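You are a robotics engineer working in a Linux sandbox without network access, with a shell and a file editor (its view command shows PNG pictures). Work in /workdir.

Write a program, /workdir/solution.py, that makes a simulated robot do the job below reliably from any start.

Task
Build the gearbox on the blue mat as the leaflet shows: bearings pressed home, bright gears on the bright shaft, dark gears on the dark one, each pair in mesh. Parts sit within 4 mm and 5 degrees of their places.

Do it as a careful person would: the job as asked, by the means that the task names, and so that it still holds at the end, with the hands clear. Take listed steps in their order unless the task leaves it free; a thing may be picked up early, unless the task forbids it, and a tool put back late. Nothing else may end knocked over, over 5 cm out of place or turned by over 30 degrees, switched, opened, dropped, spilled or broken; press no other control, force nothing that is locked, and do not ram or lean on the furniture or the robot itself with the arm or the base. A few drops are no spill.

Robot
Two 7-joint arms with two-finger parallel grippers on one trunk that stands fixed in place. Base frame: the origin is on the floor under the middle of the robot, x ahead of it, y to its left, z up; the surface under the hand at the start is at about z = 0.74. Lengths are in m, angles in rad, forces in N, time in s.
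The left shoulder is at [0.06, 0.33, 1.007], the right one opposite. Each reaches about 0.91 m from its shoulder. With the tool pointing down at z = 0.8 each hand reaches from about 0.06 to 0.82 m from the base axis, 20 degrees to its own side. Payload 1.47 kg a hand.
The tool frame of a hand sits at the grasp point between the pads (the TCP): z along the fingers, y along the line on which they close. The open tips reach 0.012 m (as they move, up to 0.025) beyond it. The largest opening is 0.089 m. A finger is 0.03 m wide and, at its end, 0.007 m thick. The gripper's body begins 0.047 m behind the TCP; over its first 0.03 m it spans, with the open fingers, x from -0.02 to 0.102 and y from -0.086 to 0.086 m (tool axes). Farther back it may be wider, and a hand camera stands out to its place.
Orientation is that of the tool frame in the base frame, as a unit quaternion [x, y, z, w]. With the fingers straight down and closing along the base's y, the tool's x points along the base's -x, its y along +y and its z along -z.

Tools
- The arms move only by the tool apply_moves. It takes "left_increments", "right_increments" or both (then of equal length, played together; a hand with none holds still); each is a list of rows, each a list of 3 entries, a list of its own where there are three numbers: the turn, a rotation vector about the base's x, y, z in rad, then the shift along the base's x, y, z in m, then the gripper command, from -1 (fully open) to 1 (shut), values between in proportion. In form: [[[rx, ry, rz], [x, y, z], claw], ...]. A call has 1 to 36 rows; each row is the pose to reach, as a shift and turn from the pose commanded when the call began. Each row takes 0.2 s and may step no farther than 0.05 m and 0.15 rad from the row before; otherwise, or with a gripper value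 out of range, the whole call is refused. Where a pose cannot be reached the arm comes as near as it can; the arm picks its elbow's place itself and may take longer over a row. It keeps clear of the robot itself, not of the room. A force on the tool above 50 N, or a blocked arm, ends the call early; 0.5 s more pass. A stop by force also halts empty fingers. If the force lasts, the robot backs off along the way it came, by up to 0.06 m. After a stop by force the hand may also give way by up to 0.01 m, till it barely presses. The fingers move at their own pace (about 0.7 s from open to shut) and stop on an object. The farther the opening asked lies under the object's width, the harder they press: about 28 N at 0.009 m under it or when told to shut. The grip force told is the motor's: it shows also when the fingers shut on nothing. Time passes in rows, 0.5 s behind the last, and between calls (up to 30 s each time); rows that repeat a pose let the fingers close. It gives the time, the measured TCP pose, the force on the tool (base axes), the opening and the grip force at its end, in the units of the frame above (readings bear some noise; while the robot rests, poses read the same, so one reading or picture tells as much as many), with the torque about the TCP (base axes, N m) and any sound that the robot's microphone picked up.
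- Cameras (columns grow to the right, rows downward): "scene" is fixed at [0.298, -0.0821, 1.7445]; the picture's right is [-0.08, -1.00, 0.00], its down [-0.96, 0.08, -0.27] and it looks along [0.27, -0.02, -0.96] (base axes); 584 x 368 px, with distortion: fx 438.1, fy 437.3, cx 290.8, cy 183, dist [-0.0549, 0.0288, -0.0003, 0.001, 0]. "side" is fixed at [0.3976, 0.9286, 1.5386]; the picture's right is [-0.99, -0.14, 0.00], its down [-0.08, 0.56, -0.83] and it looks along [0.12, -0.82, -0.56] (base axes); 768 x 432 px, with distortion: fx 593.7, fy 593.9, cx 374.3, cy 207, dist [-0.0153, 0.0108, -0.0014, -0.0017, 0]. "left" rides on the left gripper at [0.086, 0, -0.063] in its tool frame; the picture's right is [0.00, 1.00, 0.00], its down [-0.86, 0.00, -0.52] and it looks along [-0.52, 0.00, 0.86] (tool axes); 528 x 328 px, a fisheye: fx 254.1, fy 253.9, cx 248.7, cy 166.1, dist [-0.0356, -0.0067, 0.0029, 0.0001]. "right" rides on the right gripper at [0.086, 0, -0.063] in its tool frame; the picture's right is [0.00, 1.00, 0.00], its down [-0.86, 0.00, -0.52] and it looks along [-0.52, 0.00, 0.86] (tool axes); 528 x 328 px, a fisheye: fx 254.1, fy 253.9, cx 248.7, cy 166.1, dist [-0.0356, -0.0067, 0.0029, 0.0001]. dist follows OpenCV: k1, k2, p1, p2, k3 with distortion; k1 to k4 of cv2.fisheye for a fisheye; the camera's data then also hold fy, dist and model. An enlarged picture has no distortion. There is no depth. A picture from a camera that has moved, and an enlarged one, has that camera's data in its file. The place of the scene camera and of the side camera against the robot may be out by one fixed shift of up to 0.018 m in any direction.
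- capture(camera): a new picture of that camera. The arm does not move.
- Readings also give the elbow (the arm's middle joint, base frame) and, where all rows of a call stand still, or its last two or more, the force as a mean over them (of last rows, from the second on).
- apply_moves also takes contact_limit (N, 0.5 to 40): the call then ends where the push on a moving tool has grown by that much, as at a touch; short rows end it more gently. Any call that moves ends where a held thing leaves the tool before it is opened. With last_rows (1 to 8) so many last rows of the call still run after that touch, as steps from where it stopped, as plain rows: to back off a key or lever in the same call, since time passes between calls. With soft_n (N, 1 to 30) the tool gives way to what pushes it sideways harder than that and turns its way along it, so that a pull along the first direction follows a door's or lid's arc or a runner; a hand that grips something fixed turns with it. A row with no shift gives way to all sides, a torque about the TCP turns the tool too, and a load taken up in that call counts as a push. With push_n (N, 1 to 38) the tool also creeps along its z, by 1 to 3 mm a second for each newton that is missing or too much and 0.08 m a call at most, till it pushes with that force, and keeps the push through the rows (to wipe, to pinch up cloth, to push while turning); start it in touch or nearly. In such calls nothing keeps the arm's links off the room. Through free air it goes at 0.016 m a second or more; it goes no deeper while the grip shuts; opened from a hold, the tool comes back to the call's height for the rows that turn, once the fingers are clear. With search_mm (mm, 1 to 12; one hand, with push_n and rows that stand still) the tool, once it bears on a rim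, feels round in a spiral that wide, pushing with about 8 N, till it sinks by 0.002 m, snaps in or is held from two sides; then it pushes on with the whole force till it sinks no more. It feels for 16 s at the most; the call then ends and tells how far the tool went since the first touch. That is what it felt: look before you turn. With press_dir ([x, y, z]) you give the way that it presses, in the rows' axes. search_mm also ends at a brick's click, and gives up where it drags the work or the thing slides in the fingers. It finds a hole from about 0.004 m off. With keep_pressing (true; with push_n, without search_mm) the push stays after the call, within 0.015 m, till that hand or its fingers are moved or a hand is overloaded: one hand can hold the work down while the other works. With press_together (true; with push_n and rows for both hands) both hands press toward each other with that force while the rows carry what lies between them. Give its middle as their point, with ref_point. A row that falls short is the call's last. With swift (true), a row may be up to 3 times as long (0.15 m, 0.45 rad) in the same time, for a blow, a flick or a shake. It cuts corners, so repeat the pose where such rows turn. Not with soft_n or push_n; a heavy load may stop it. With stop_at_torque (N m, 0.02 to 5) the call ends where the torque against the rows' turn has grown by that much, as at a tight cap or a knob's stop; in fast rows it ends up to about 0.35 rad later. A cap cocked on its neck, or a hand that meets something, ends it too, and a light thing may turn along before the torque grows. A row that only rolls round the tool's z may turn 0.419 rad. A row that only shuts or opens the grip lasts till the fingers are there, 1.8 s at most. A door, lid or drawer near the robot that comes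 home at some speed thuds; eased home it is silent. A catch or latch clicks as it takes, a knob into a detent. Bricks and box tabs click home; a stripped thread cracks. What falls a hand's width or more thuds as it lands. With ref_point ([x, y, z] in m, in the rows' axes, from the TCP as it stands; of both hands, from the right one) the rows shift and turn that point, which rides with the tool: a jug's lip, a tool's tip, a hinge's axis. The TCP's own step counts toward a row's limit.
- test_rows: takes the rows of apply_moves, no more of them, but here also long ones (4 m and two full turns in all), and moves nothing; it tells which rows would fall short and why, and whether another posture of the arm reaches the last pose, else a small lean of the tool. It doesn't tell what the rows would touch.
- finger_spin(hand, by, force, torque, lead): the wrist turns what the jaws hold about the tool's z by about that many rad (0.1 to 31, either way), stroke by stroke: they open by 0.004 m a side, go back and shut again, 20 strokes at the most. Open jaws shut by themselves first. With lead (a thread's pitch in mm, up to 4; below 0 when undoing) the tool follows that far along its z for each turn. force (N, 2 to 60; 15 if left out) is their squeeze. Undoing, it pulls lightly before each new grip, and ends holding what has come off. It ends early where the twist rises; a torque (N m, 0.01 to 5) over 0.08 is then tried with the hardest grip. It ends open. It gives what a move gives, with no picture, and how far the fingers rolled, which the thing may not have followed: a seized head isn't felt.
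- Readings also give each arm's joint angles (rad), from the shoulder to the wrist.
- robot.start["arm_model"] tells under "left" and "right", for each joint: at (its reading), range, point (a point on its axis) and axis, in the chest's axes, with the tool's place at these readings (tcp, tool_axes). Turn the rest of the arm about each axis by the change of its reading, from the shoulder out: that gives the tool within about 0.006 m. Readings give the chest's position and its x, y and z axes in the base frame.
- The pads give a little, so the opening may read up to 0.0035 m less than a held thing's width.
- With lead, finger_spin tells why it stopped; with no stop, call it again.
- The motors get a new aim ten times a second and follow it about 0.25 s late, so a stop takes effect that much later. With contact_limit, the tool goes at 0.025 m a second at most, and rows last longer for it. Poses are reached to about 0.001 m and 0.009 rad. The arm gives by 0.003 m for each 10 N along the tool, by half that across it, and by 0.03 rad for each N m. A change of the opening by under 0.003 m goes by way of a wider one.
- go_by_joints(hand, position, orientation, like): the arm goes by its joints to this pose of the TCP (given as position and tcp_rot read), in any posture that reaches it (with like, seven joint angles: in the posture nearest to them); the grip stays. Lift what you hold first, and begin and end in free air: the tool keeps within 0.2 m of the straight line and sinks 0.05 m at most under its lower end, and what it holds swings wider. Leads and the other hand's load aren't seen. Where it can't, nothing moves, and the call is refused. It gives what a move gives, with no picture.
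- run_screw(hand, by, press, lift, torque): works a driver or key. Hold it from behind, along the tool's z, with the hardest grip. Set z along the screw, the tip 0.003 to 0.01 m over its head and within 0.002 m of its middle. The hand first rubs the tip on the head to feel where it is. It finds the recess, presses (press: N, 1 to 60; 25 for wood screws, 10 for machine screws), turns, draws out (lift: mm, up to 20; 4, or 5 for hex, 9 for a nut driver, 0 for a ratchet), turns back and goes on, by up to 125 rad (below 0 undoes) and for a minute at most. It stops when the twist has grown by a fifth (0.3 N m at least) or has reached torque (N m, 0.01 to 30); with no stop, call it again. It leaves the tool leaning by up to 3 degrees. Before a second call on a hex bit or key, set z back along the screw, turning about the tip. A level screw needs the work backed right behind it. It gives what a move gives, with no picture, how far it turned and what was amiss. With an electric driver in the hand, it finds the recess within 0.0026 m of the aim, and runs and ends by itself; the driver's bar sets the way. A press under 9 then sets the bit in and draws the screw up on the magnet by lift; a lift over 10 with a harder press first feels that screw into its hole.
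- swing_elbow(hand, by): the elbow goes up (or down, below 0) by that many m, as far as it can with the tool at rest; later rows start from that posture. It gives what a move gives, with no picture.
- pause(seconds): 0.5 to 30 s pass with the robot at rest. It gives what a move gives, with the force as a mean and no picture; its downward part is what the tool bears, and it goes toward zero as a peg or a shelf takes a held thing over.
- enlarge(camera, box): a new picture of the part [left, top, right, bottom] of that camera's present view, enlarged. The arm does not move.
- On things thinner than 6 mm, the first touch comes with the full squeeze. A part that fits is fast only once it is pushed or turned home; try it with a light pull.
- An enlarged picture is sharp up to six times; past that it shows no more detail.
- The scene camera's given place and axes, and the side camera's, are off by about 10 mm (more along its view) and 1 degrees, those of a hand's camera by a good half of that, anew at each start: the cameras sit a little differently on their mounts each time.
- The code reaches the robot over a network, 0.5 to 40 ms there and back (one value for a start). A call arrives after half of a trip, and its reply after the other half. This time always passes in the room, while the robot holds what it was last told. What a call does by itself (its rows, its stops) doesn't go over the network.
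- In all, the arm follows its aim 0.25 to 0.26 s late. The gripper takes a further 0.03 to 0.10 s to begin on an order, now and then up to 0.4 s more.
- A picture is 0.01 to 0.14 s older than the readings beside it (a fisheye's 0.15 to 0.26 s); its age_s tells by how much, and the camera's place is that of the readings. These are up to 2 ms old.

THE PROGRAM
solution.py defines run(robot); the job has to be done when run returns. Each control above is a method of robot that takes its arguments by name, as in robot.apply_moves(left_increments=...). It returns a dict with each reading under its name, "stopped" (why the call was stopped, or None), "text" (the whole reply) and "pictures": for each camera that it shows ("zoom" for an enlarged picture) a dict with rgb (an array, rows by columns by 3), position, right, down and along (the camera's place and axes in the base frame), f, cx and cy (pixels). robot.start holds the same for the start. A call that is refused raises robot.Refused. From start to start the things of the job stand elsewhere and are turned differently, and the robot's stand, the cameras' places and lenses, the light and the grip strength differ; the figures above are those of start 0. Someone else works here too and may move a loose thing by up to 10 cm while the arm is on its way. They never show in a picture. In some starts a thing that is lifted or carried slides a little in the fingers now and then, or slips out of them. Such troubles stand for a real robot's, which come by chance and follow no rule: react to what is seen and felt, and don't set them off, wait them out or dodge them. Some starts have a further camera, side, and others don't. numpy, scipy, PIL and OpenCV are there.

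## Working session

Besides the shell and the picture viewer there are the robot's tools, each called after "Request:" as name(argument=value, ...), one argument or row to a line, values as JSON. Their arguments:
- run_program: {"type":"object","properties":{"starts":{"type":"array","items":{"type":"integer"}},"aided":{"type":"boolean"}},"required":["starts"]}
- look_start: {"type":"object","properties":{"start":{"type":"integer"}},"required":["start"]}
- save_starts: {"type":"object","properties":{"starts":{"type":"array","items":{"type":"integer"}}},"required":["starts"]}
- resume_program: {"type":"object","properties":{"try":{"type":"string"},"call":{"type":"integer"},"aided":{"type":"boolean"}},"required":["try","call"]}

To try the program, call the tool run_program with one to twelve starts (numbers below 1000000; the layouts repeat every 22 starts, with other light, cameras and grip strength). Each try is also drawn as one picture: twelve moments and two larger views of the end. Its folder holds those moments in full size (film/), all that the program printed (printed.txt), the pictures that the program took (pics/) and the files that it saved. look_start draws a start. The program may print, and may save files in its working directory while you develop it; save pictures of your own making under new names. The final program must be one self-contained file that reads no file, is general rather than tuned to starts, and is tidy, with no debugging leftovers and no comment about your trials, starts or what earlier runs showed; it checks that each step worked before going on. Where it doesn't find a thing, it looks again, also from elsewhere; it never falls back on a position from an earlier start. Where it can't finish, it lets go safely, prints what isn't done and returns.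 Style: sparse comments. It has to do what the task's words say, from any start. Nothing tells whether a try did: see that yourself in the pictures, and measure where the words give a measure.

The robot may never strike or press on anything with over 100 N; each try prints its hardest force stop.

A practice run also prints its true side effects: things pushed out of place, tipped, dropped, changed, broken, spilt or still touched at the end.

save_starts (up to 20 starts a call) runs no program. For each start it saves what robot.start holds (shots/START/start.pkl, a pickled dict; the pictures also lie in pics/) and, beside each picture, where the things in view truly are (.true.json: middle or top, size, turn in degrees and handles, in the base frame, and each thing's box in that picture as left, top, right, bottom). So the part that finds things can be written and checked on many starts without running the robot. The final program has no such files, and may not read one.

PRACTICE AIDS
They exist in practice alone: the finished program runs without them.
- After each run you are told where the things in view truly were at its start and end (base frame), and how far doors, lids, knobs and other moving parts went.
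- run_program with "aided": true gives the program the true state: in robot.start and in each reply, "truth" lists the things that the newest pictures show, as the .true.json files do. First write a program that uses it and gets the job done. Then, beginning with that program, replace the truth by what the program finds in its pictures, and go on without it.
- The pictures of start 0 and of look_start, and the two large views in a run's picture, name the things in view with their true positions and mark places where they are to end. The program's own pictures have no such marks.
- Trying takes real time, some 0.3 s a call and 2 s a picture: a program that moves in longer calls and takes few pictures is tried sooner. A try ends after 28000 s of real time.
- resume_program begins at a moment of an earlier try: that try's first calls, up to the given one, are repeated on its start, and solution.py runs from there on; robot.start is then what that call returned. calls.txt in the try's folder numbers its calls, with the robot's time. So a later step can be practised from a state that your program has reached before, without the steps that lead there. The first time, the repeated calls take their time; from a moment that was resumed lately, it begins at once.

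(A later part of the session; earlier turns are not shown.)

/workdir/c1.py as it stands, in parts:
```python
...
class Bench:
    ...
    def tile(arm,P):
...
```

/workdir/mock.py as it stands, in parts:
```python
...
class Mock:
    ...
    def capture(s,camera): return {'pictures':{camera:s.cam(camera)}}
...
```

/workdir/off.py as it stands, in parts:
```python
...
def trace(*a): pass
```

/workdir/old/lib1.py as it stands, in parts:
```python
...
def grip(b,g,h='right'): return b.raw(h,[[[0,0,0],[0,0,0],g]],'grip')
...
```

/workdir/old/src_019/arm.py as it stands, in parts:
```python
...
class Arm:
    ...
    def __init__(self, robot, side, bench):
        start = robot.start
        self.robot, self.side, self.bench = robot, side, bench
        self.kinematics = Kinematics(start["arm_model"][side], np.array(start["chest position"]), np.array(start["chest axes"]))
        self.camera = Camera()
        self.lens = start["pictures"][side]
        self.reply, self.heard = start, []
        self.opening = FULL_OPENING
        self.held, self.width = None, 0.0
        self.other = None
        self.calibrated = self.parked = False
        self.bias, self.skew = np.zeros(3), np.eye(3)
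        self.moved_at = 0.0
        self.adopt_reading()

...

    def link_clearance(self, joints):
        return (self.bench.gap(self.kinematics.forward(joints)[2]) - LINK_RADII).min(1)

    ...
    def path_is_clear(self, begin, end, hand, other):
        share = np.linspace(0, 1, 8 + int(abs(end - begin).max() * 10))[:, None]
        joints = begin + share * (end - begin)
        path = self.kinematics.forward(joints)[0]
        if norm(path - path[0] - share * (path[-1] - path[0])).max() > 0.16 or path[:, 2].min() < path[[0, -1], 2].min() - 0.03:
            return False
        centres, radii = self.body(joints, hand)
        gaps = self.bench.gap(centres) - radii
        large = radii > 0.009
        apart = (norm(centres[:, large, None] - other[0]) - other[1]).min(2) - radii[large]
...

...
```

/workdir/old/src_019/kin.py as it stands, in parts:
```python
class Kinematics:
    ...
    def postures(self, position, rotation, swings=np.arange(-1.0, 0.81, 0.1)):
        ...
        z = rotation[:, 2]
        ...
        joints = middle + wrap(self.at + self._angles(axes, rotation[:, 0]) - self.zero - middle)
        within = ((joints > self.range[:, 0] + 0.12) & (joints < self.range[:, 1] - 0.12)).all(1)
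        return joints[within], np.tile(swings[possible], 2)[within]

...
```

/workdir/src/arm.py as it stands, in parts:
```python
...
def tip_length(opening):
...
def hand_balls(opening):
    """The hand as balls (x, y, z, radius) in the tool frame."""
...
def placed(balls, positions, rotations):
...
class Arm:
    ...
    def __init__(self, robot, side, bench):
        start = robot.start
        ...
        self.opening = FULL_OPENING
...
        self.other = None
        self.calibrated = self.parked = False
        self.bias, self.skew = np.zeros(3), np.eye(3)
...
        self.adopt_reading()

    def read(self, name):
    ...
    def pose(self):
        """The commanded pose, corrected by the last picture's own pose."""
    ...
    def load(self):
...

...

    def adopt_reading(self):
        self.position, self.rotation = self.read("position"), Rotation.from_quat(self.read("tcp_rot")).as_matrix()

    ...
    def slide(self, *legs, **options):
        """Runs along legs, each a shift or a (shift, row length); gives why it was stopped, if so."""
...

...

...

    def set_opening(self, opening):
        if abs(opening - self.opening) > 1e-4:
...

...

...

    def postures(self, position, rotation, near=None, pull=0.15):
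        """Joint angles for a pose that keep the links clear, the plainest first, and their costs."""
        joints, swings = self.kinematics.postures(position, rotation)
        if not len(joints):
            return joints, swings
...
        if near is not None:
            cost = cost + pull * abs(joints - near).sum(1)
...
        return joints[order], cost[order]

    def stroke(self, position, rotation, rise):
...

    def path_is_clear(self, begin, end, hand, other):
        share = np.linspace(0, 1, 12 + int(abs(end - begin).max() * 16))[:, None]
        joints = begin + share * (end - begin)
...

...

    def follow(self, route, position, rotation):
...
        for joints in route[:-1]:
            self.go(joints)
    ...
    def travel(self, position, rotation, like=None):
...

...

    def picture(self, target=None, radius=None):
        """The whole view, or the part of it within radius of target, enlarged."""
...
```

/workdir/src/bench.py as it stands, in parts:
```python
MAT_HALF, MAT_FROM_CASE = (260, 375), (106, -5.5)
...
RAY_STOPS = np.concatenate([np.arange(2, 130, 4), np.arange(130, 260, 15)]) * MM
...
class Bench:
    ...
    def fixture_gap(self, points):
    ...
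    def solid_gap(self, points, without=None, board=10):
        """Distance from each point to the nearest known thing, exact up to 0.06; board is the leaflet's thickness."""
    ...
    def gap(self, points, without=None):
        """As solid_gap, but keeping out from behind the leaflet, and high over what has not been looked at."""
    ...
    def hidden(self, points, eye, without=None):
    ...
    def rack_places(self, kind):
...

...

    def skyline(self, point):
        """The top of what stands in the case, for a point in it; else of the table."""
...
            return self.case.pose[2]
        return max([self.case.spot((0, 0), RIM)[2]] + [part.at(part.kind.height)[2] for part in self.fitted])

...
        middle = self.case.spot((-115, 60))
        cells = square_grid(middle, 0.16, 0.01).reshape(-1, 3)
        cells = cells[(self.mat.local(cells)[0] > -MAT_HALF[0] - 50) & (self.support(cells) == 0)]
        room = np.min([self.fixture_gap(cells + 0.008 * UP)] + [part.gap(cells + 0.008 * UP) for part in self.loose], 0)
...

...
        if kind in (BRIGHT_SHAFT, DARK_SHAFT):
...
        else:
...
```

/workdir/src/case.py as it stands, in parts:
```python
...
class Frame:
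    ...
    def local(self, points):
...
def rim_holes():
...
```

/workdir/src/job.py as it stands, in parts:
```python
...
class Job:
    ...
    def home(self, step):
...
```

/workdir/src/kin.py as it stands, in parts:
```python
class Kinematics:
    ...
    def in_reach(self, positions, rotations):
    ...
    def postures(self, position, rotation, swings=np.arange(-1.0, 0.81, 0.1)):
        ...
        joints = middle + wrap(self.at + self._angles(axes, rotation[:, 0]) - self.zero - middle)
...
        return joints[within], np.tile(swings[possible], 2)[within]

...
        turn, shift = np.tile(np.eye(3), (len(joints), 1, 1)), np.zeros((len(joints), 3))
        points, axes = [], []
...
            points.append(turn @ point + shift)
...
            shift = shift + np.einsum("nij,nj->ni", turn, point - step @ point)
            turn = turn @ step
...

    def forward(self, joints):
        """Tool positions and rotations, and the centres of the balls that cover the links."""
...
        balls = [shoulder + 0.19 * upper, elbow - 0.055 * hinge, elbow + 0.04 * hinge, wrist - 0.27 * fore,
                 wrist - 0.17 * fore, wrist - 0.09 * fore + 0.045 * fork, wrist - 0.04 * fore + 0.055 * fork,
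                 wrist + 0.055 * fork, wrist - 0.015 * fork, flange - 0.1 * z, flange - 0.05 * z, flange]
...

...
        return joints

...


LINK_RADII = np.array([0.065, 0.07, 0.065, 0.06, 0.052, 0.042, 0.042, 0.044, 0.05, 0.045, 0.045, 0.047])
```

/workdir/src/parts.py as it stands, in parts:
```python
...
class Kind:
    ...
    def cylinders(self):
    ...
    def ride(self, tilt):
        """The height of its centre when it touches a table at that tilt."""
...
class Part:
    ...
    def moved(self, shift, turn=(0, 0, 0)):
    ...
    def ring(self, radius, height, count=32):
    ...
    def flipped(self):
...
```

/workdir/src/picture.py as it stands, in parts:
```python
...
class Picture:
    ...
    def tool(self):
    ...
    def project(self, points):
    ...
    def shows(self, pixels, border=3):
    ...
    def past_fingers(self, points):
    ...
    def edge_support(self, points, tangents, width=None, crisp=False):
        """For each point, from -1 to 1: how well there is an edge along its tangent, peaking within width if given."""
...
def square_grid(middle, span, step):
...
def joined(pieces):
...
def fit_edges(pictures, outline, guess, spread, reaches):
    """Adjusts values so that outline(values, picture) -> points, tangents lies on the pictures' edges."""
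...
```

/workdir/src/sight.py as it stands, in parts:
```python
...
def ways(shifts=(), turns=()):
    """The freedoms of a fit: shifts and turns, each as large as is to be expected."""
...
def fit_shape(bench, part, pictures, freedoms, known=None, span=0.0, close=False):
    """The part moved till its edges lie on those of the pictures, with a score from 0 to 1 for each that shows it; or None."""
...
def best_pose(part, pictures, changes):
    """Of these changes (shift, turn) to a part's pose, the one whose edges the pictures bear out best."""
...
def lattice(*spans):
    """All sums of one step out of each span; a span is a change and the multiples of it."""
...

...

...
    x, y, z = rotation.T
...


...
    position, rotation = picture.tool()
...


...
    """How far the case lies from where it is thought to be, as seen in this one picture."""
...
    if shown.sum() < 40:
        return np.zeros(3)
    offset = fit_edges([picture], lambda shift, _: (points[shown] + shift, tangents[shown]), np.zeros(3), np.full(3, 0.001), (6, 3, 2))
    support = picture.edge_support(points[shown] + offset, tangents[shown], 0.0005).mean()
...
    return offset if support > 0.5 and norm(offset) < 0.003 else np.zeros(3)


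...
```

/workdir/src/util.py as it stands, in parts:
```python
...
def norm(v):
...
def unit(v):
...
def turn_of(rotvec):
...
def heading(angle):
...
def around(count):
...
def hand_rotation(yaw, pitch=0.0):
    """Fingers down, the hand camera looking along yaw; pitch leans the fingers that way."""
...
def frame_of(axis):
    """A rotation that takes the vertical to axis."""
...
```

```bash
cd /workdir
python - <<'E'
import re
p='/workdir/src/kin.py'; s=open(p).read()
i=s.index('    def forward(self, joints):'); j=s.index('LINK_RADII')
s=s[:i]+'''    def _chain(self, joints):
        turn, shift = np.tile(np.eye(3), (len(joints), 1, 1)), np.zeros((len(joints), 3))
        points, axes = [], []
        for axis, point, angle in zip(self.axes, self.points, (joints - self.at).T):
            points.append(turn @ point + shift)
            axes.append(turn @ axis)
            step = turn_of(angle[:, None] * axis)
            shift = shift + np.einsum("nij,nj->ni", turn, point - step @ point)
            turn = turn @ step
        return turn @ self.tcp + shift, turn @ self.tool, np.array(points), np.array(axes)

    def forward(self, joints):
        """Tool positions and rotations, and the centres of the balls that cover the links."""
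        positions, rotations, points, axes = self._chain(joints)
        shoulder, elbow, wrist, flange = points[[0, 3, 5, 6]]
        upper, hinge, fore, fork, z = (axes * self.signs[:, None, None])[2:]
        balls = [shoulder + 0.19 * upper, elbow - 0.055 * hinge, elbow + 0.04 * hinge, wrist - 0.27 * fore,
                 wrist - 0.17 * fore, wrist - 0.09 * fore + 0.045 * fork, wrist - 0.04 * fore + 0.055 * fork,
                 wrist + 0.055 * fork, wrist - 0.015 * fork, flange - 0.1 * z, flange - 0.05 * z, flange]
        return positions, rotations, np.stack(balls, 1)

    def slid(self, joints, shift, steps=4):
        """The postures after a straight move of the tool, made with the least motion of the joints."""
        for _ in range(steps):
            positions, _, points, axes = self._chain(joints)
            jacobians = np.concatenate([np.cross(axes, positions - points), axes], -1).swapaxes(0, 1)
            joints = joints + np.append(shift / steps, np.zeros(3)) @ np.linalg.pinv(jacobians)
        return joints

    def allows(self, joints):
        return ((joints > self.range[:, 0] + 0.12) & (joints < self.range[:, 1] - 0.12)).all(1)


'''+s[j:]
s=s.replace('''        within = ((joints > self.range[:, 0] + 0.12) & (joints < self.range[:, 1] - 0.12)).all(1)
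''','''        within = self.allows(joints)
''')
open(p,'w').write(s)

p='/workdir/src/arm.py'; s=open(p).read()
s=s.replace('''        self.held, self.width = None, 0.0
''','''        self.held = self.held_look = None
        self.width = 0.0
''')
s=s.replace('''        self.moved_at = 0.0
''','''        self.moved_at = self.hover_height = 0.0
''')
s=s.replace('''    def adopt_reading(self):''','''    def pinches(self):
        return self.read("grip_width") > self.opening + 0.002

    def adopt_reading(self):''')
s=s.replace('''    def set_opening(self, opening):''','''    def make_good(self):
        """Goes on by what the tool has fallen short, as it does at a long reach."""
        short = self.pose()[0] - self.read("position")
        if 0.002 < norm(short) < 0.01:
            trace("short", short * 1e3, self.read("joint angles"))
            self.bias = self.bias - short
            self.slide(short, contact_limit=6)

    def back_to_hover(self, *first_legs):
        rise = self.hover_height - self.position[2] - sum(leg[0][2] for leg in first_legs)
        return self.slide(*first_legs, rise * UP) if rise > 0.002 else None

    def set_opening(self, opening):''')
i=s.index('    def link_clearance'); j=s.index('    def path_is_clear')
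s=s[:i]+'''    def strain(self, joints):
        """A cost for links that come near to something and for a stretched elbow; endless where they touch."""
        clearance = (self.bench.gap(self.kinematics.forward(joints)[2]) - LINK_RADII).min(1)
        return np.where(clearance > 0.012, 25 * np.maximum(0.04 - clearance, 0) + 6 * np.maximum(0.95 - joints[:, 3], 0), np.inf)

    def postures(self, position, rotation, near=None, pull=0.15):
        """Joint angles for a pose that keep the links clear, the plainest first, and their costs."""
        joints, swings = self.kinematics.postures(position, rotation)
        if not len(joints):
            return joints, swings
        cost = abs(swings) + 0.3 * abs(joints[:, 2]) + np.maximum(abs(joints[:, 0]) - 1.7, 0) + self.strain(joints)
        if near is not None:
            cost = cost + pull * abs(joints - near).sum(1)
        order = np.argsort(cost)[:np.isfinite(cost).sum()]
        return joints[order], cost[order]

    def stroke(self, position, rotation, rise):
        """A posture at rise above a pose from which the tool can go straight down to it, and its cost."""
        high, costs = (values[:10] for values in self.postures(position + rise * UP, rotation))
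        if not len(high):
            return None, math.inf
        low = self.kinematics.slid(high, -rise * UP)
        sound = self.kinematics.allows(low) & (abs(low - high).max(1) < 0.15 + 4 * rise)
        costs = np.where(sound, costs + np.maximum(self.strain(low) - self.strain(high), 0), np.inf)
        return high[costs.argmin()], costs.min()

'''+s[j:]
s=s.replace("8 + int(abs(end - begin).max() * 10)","12 + int(abs(end - begin).max() * 16)")
s=s.replace('''    def follow(self, route, position, rotation):
''','''    def follow(self, route, position, rotation):
        self.hover_height = 0.0
''')
s=s.replace('''    def picture(self, target=None''','''    def hover(self, stroke):
        self.travel(stroke.position + stroke.rise * UP, stroke.rotation, stroke.joints)
        self.hover_height = self.position[2]

    def picture(self, target=None''')
open(p,'w').write(s)

p='/workdir/src/bench.py'; s=open(p).read()
i=s.index('    def skyline')
s=s[:i]+'''    def in_case(self, points):
        return self.shape.at(*self.case.local(points)[:2])[..., 1] <= 0

    def skyline(self, point):
        """The top of what stands in the case, for a point in it; else of the table."""
        if not self.in_case(point):
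            return self.case.pose[2]
        return max([self.case.spot((0, 0), RIM)[2]] + [part.at(part.kind.height)[2] for part in self.fitted])

    def free_spot(self, radius):
        """Where there is room on the table, in easy reach of both arms."""
        middle = self.case.spot((-115, 60))
        cells = square_grid(middle, 0.16, 0.01).reshape(-1, 3)
        cells = cells[(self.mat.local(cells)[0] > -MAT_HALF[0] - 50) & (self.support(cells) == 0)]
        room = np.min([self.fixture_gap(cells + 0.008 * UP)] + [part.gap(cells + 0.008 * UP) for part in self.loose], 0)
        return cells[(np.minimum(room - radius, 0.04) - 0.08 * norm(cells - middle)).argmax()]

    def rests(self, kind):
        """Ways to put a part down for a better hold, each with its cost. A flat part that is let go tilted falls flat."""
        if kind in (BRIGHT_SHAFT, DARK_SHAFT):
            rests = [(0, place) for place in self.rack_places(kind) if all(norm(place.foot - part.foot) > 0.02 for part in self.loose)]
        else:
            rests = [(1.5 * kind.long, Part(kind, self.free_spot(kind.radius * MM), UP))]
        spot = self.free_spot(max(kind.radius, kind.height / 2) * MM)
        for tilt in [kind.lying_tilt] + [0.15] * (kind is DOWEL) if kind.slender else (0.35, 0.7, 1.0):
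            for way in heading(around(16)):
                axis = math.sin(tilt) * way + math.cos(tilt) * UP
                cost = 2 + norm(way - heading(-2.6)) if tilt > 1.5 else 0.5 + 1.5 * tilt
                rests.append((cost, Part(kind, spot + kind.ride(tilt) * UP - axis * kind.height / 2 * MM, axis)))
        return rests
'''
open(p,'w').write(s)

p='/workdir/src/sight.py'; s=open(p).read()
s+='''

# ---- a part in the fingers, and in the case

def ways_in_fingers(rotation):
    x, y, z = rotation.T
    return ways([0.002 * x, 0.002 * z, 0.001 * y], [0.03 * y])


def slipped_pose(bench, load, picture):
    """Of all the ways that a part can have slid and swung between the pads, the one that the picture bears out best."""
    position, rotation = picture.tool()
    closing, fits = rotation[:, 1], []
    lever = load.centre - load.at(np.clip((position + 0.02 * rotation[:, 2] - load.foot) @ load.axis / MM, 0, load.kind.height))
    ahead, down, swing = ways([np.cross(closing, UP), -UP], [closing])
    for first in np.arange(-1.8, 1.8, 0.4):
        angles = first + np.arange(0, 0.4, 0.033 if load.kind.long else 0.08)
        changes = lattice((ahead, np.arange(-0.005, 0.0051, 0.001)), (down, np.arange(-0.004, 0.0131, 0.001)), (swing, angles))
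        changes[:, :3] += turn_of(changes[:, 3:]) @ lever - lever
        fits.append(fit_shape(bench, best_pose(load, [picture], changes), [picture], ways_in_fingers(rotation)))
    return max(filter(None, fits), key=lambda fit: fit.score, default=None)


def case_offset(bench, picture, load=None):
    """How far the case lies from where it is thought to be, as seen in this one picture."""
    points, tangents = bench.case.lay(*joined(rim_holes()))
    shown = picture.shows(picture.project(points), 8) & picture.past_fingers(points) & ~bench.hidden(points, picture.eye)
    if load is not None:
        shown &= load.gap(points[:, None] + unit(picture.eye - points)[:, None] * RAY_STOPS[:, None]).min(1) > 0.001
    if shown.sum() < 40:
        return np.zeros(3)
    offset = fit_edges([picture], lambda shift, _: (points[shown] + shift, tangents[shown]), np.zeros(3), np.full(3, 0.001), (6, 3, 2))
    support = picture.edge_support(points[shown] + offset, tangents[shown], 0.0005).mean()
    trace("case offset", offset * 1e3, shown.sum(), support)
    return offset if support > 0.5 and norm(offset) < 0.003 else np.zeros(3)


def seen_above(bench, home, picture, most):
    """The part as the picture shows it at its place or up to most above; None if it doesn't."""
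    offset, fits = case_offset(bench, picture), []
    known = next((part for part in bench.fitted if norm(part.foot - home.foot) < 1e-6), None)
    for high in np.arange(0, most, 0.002):
        fit = fit_shape(bench, home.moved(offset + high * UP), [picture], ways([0.004 * UP, *0.0002 * np.eye(3)[:2]]), known)
        if fit:
            fits.append((fit.score - 0.05 * (high > 0) - 2 * high, fit.moved(-offset)))
    score, best = max(fits, key=lambda each: each[0], default=(0, None))
    trace("above", best, best and (best.foot - home.foot) * 1e3)
    return best if score > 0.3 and best.foot[2] > home.foot[2] - 0.002 else None


class Coverage:
    """How well the pictures of a search have shown each place of the table."""

    def __init__(self, bench, focus):
        cells = square_grid(bench.mat.spot((-100, 0)), 0.42, 0.02)
        heights, (x, y, _) = bench.support(cells), bench.mat.local(cells)
        if focus is not None:
            heights[bench.in_case(cells)] = RIM
        self.bench, self.pictures = bench, []
        self.cells = cells + (np.nan_to_num(heights)[..., None] + 14) * MM * UP
        self.interest = np.isfinite(heights) * np.clip(1.2 + (MAT_HALF[0] + x) / 180, 0, 1) * (abs(y) < MAT_HALF[1] + 30)
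        if focus is not None:
            self.interest *= 0.1 + np.exp(-(norm((cells - focus)[..., :2]) / 0.15) ** 2)
        self.unseen = np.ones(heights.shape)

    @property
    def open_share(self):
        return (self.interest * self.unseen).sum() / self.interest.sum()

    def add(self, picture):
        self.pictures.append(picture)
        sight = picture.eye - self.cells
        shown = (self.interest > 0) & (norm(sight) < 0.5) & (unit(sight)[..., 2] > 0.65) & picture.past_fingers(self.cells)
        shown &= picture.shows(picture.project(self.cells), 30) & picture.shows(picture.project(self.cells + 0.05 * UP), 10)
        shown[shown] = ~self.bench.hidden(self.cells[shown], picture.eye)
        self.unseen[shown] *= 0.15

    def next_target(self, near, blur):
        gain = cv2.GaussianBlur(self.interest * self.unseen ** 2, (0, 0), blur) * (self.interest > 0)
        target = self.cells[np.unravel_index((gain / (1 + norm(self.cells - near))).argmax(), gain.shape)]
        self.unseen *= 1 - 0.6 * np.exp(-(norm(self.cells - target) / 0.07) ** 2)
        return target
'''
open(p,'w').write(s)
E
cat > src/plan.py <<'E'
YAWS = around(48)
RELEASE = 0.0045
MOST_LEAN = 1.15


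@dataclass
class Stroke:
    """A pose that the tool goes straight down to from rise above it, where the arm has these joints."""
    cost: float
    position: np.ndarray
    rotation: np.ndarray
    joints: np.ndarray
    rise: float
    opening: float
    held: Part
    target: Part
    drop: float = 0.0


@dataclass
class Plan:
    cost: float
    arm: Arm
    part: Part
    width: float
    pick: Stroke
    way_out: np.ndarray
    place: Stroke


def pitch_of(held):
    return math.atan2(-held.axis[0], -held.axis[2])


def in_hand(kind, pitch, pad, height, depth=0.0):
    """The part in the tool frame, with a point of the pads at that height (mm) and depth past its axis."""
    axis, past = np.array([-math.sin(pitch), 0, -math.cos(pitch)]), np.sign(pitch) * np.array([-math.cos(pitch), 0, math.sin(pitch)])
    return Part(kind, pad - (height * axis + depth * past) * MM, axis)


def end_holds(kind):
    """Holds from the top end: their cost, width and the part in the tool frame."""
    for (rank, (radius, bite)), pitch, shift in itertools.product(enumerate(kind.holds), (0, 0.12, 0.25, 0.4, 0.55, 0.7), (0, 4, -4, 8, -8)):
        for sign in (1, -1) if pitch else (1,):
            pad = np.array([sign * shift * MM, 0, tip_length(2 * radius * MM)])
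            yield 0.3 * rank + 0.006 * shift ** 2, 2 * radius * MM, in_hand(kind, sign * pitch, pad, bite)


def side_holds(kind):
    """Holds from the side with a corner of the pads, for a part that lies; best where they grip a long line near its middle."""
    radius = kind.holds[0][0]
    _, low, top = min(kind.cylinders(), key=lambda cylinder: abs(cylinder[0] - radius))
    depths = (0.55 * radius, 0.8 * radius) if kind.slender else (3, 6)
    for pitch, depth, corner in itertools.product((0.55, 0.7, 0.85, 1.0, 1.2, 1.57), depths, np.arange(top + 9, low, -6 if kind.long else -3)):
        first, last = max(corner - min(depth * math.tan(pitch), 28), low), min(corner + depth / math.tan(pitch), top)
        if last - first < 6 or (radius < kind.radius - 1 and corner - 28 * math.sin(pitch) < low + 2):
            continue
        cost = 0.4 + 0.1 * max(12 - last + first, 0) + 0.3 * max(abs(first + last - kind.height) / 2 - 4, 0) / (last - first)
        for sign in (1, -1):
            pad = np.array([-sign * 0.014, 0, tip_length(2 * radius * MM)])
            yield cost + 0.5 * (sign < 0), 2 * radius * MM, in_hand(kind, sign * pitch, pad, corner, depth)


def grips(part):
    """Ways to take a part, the best first: cost, width, opening, the part in the tool frame and the part the same way up."""
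    holds = list(end_holds(part.kind)) + ([] if part.axis[2] > 0.95 else list(side_holds(part.kind)))
    ends = [part] if part.kind.long or part.upright else [part, part.flipped()]
    return sorted(((cost + 0.5 * fine ** 2, width, width + margin, held, end) for cost, width, held in holds for end in ends
                   for fine, margin in enumerate((0.01, 0.0055, 0.0035))), key=lambda grip: grip[0])


def hand_rotations(axis, pitch, most_roll):
    """The rotations of a hand at that pitch to an axis, as far as it points down and closes nearly level."""
    rotations = frame_of(axis) @ hand_rotation(YAWS + math.atan2(axis[1], axis[0]), pitch)
    return rotations[(abs(rotations[:, 2, 1]) <= most_roll) & (rotations[:, 2, 2] < -math.cos(MOST_LEAN))]


def awkwardness(rotations):
    return 0.8 * np.arccos(np.minimum(-rotations[:, 2, 2], 1)) + 3 * abs(rotations[:, 2, 1])


def clearances(bench, positions, rotations, hand, offsets, without=None):
    """For each pose and each offset from it: the least gap between the hand and anything else."""
    centres = placed(hand, positions, rotations)[:, None] + offsets[:, None]
    return (bench.gap(centres, without) - hand[:, 3] - 0.002 * (hand[:, 3] > 0)).min(-1)


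def tightness(gaps):
    return 2.5 * np.clip(1 - gaps / 0.005, 0, 1) ** 2


def needed_rise(bench, part, hand, position, rotation):
    """How far the hand has to rise to clear the part, and to bring the part clear of the case."""
    heights, tips = part.skin()[:, 2], placed(hand[:7], position, rotation)[:, 2].min()
    return max(0.05, heights.max() + 0.018 - tips, bench.skyline(part.centre) + 0.026 - heights.min())


def best_stroke(arm, costs, positions, rotations, hand, targets, limit):
    """The cheapest of these poses that the arm can work at: its cost, index, posture and rise; or None."""
    best = None
    for index in np.argsort(costs):
        if costs[index] >= limit:
            break
        rise = needed_rise(arm.bench, targets[index], hand, positions[index], rotations[index])
        joints, cost = arm.stroke(positions[index], rotations[index], rise)
        if costs[index] + 0.6 * cost < limit:
            limit = costs[index] + 0.6 * cost
            best = limit, index, joints, rise
    return best


def plan_place(arm, held, width, targets, most_drop, limit=12.0, near=None):
    """How to lower a held part to one of the targets (cost, part); it may have to be let go up to most_drop above."""
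    poses = [(cost, target, rotation) for cost, target in targets if cost < limit for rotation in hand_rotations(target.axis, pitch_of(held), 0.01)]
    if not poses:
        return None
    costs, targets, rotations = zip(*poses)
    rotations = np.array(rotations)
    positions = np.array([target.foot for target in targets]) - rotations @ held.foot
    hand = np.concatenate([hand_balls(width + RELEASE), hand_balls(width)[:42]])
    heights = np.array([0, 1.5, 3, 4.5, 6, 7.5, 9, 11, 14, 20, 30, 45, 65, 90]) * MM
    gaps = np.minimum.accumulate(clearances(arm.bench, positions, rotations, hand, heights[:, None] * UP)[:, ::-1], 1)[:, ::-1]
    options = np.where((gaps[:, :7] > 0.0006) & (heights[:7] <= most_drop), heights[:7] * 120 + 0.5 * tightness(gaps[:, 3:10]), np.inf)
    costs = costs + options.min(1) + awkwardness(rotations)
    if near is not None:
        costs += 0.08 * norm(rotations[..., 0] - near[:, 0])
    best = best_stroke(arm, costs, positions, rotations, hand, targets, limit)
    if best is None:
        return None
    cost, index, joints, rise = best
    return Stroke(cost, positions[index], rotations[index], joints, rise, width + RELEASE, held, targets[index], heights[options[index].argmin()])


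def way_out(bench, part):
    """The sideways shift that frees a part from under an overhang before it is lifted."""
    if part.upright and (part.kind.long or bench.in_case(part.centre)):
        return np.zeros(3)
    skin = part.skin() + 0.002 * UP
    shifts = np.concatenate([np.zeros((1, 3))] + [length * heading(around(12)) for length in (0.003, 0.007, 0.012, 0.02)])

    def worst_gap(offsets):
        return min(bench.solid_gap(skin + offsets[:, None], part).min(), 0.0015)

    start = worst_gap(np.zeros((1, 3)))
    merits = [worst_gap(shift + np.arange(0, 0.04, 0.004)[:, None] * UP) + min(worst_gap(shift[None] / 2) - start, 0) for shift in shifts]
    return shifts[np.argmax(merits - 0.1 * norm(shifts))]


def plan_move(arm, part, targets, most_drop, limit, failed=()):
    """The best way for an arm to take a part and bring it to one of the targets, unlike the failed rotations; or None."""
    bench, best, places = arm.bench, None, {}
    out = way_out(bench, part)
    path = np.array([0, 0.005, 0.018, 0.032, 0.05])[:, None] * UP
    path = np.concatenate([path, path[1:] + out]) if out.any() else path
    for base, width, opening, held, end in grips(part):
        if base >= limit:
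            break
        rotations = hand_rotations(end.axis, pitch_of(held), 0.4)
        positions = end.foot - rotations @ held.foot
        hand = np.concatenate([hand_balls(opening), hand_balls(width)[:42]])
        costs = base + awkwardness(rotations)
        fit = (costs < limit) & arm.kinematics.in_reach(positions, rotations)
        fit &= placed(hand[:7], positions, rotations)[..., 2].min(1, initial=np.inf) > bench.case.pose[2] + 0.0007
        if not fit.any() or places.get(held, True) is None or (held.gap(hand[:, :3]) - hand[:, 3]).min() < -0.0005:
            continue
        positions, rotations, costs = positions[fit], rotations[fit], costs[fit]
        gaps = clearances(bench, positions, rotations, hand, path, part)
        costs = np.where(gaps.min(1) > 0.0007, costs + tightness(gaps[:, 1:].min(1)), np.inf)
        if costs.min() >= limit:
            continue
        eyes = positions + 0.05 * UP + rotations @ CAMERA_PLACE
        costs += 0.8 * bench.hidden(end.ring(*part.kind.marks[0], 6)[0][:, None], eyes, part).mean(0)
        costs += 0.05 * norm(rotations[..., 0] - arm.rotation[:, 0])
        costs += sum(1.5 * np.exp(-((rotations - other) ** 2).sum((1, 2)) / 0.3) for other in failed)
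        pick = best_stroke(arm, costs, positions, rotations, hand, [part] * len(costs), limit)
        if pick is None:
            continue
        cost, index, joints, rise = pick
        if held not in places:
            places[held] = plan_place(arm, held, width, targets, most_drop, limit - base, rotations[index])
        place = places[held]
        if place and cost + place.cost < limit:
            pick = Stroke(cost, positions[index], rotations[index], joints, rise, opening, held, end)
            best = Plan(cost + place.cost, arm, part, width, pick, out, place)
            limit = best.cost - 0.25
    return best
E
```

```text
(no output)
```

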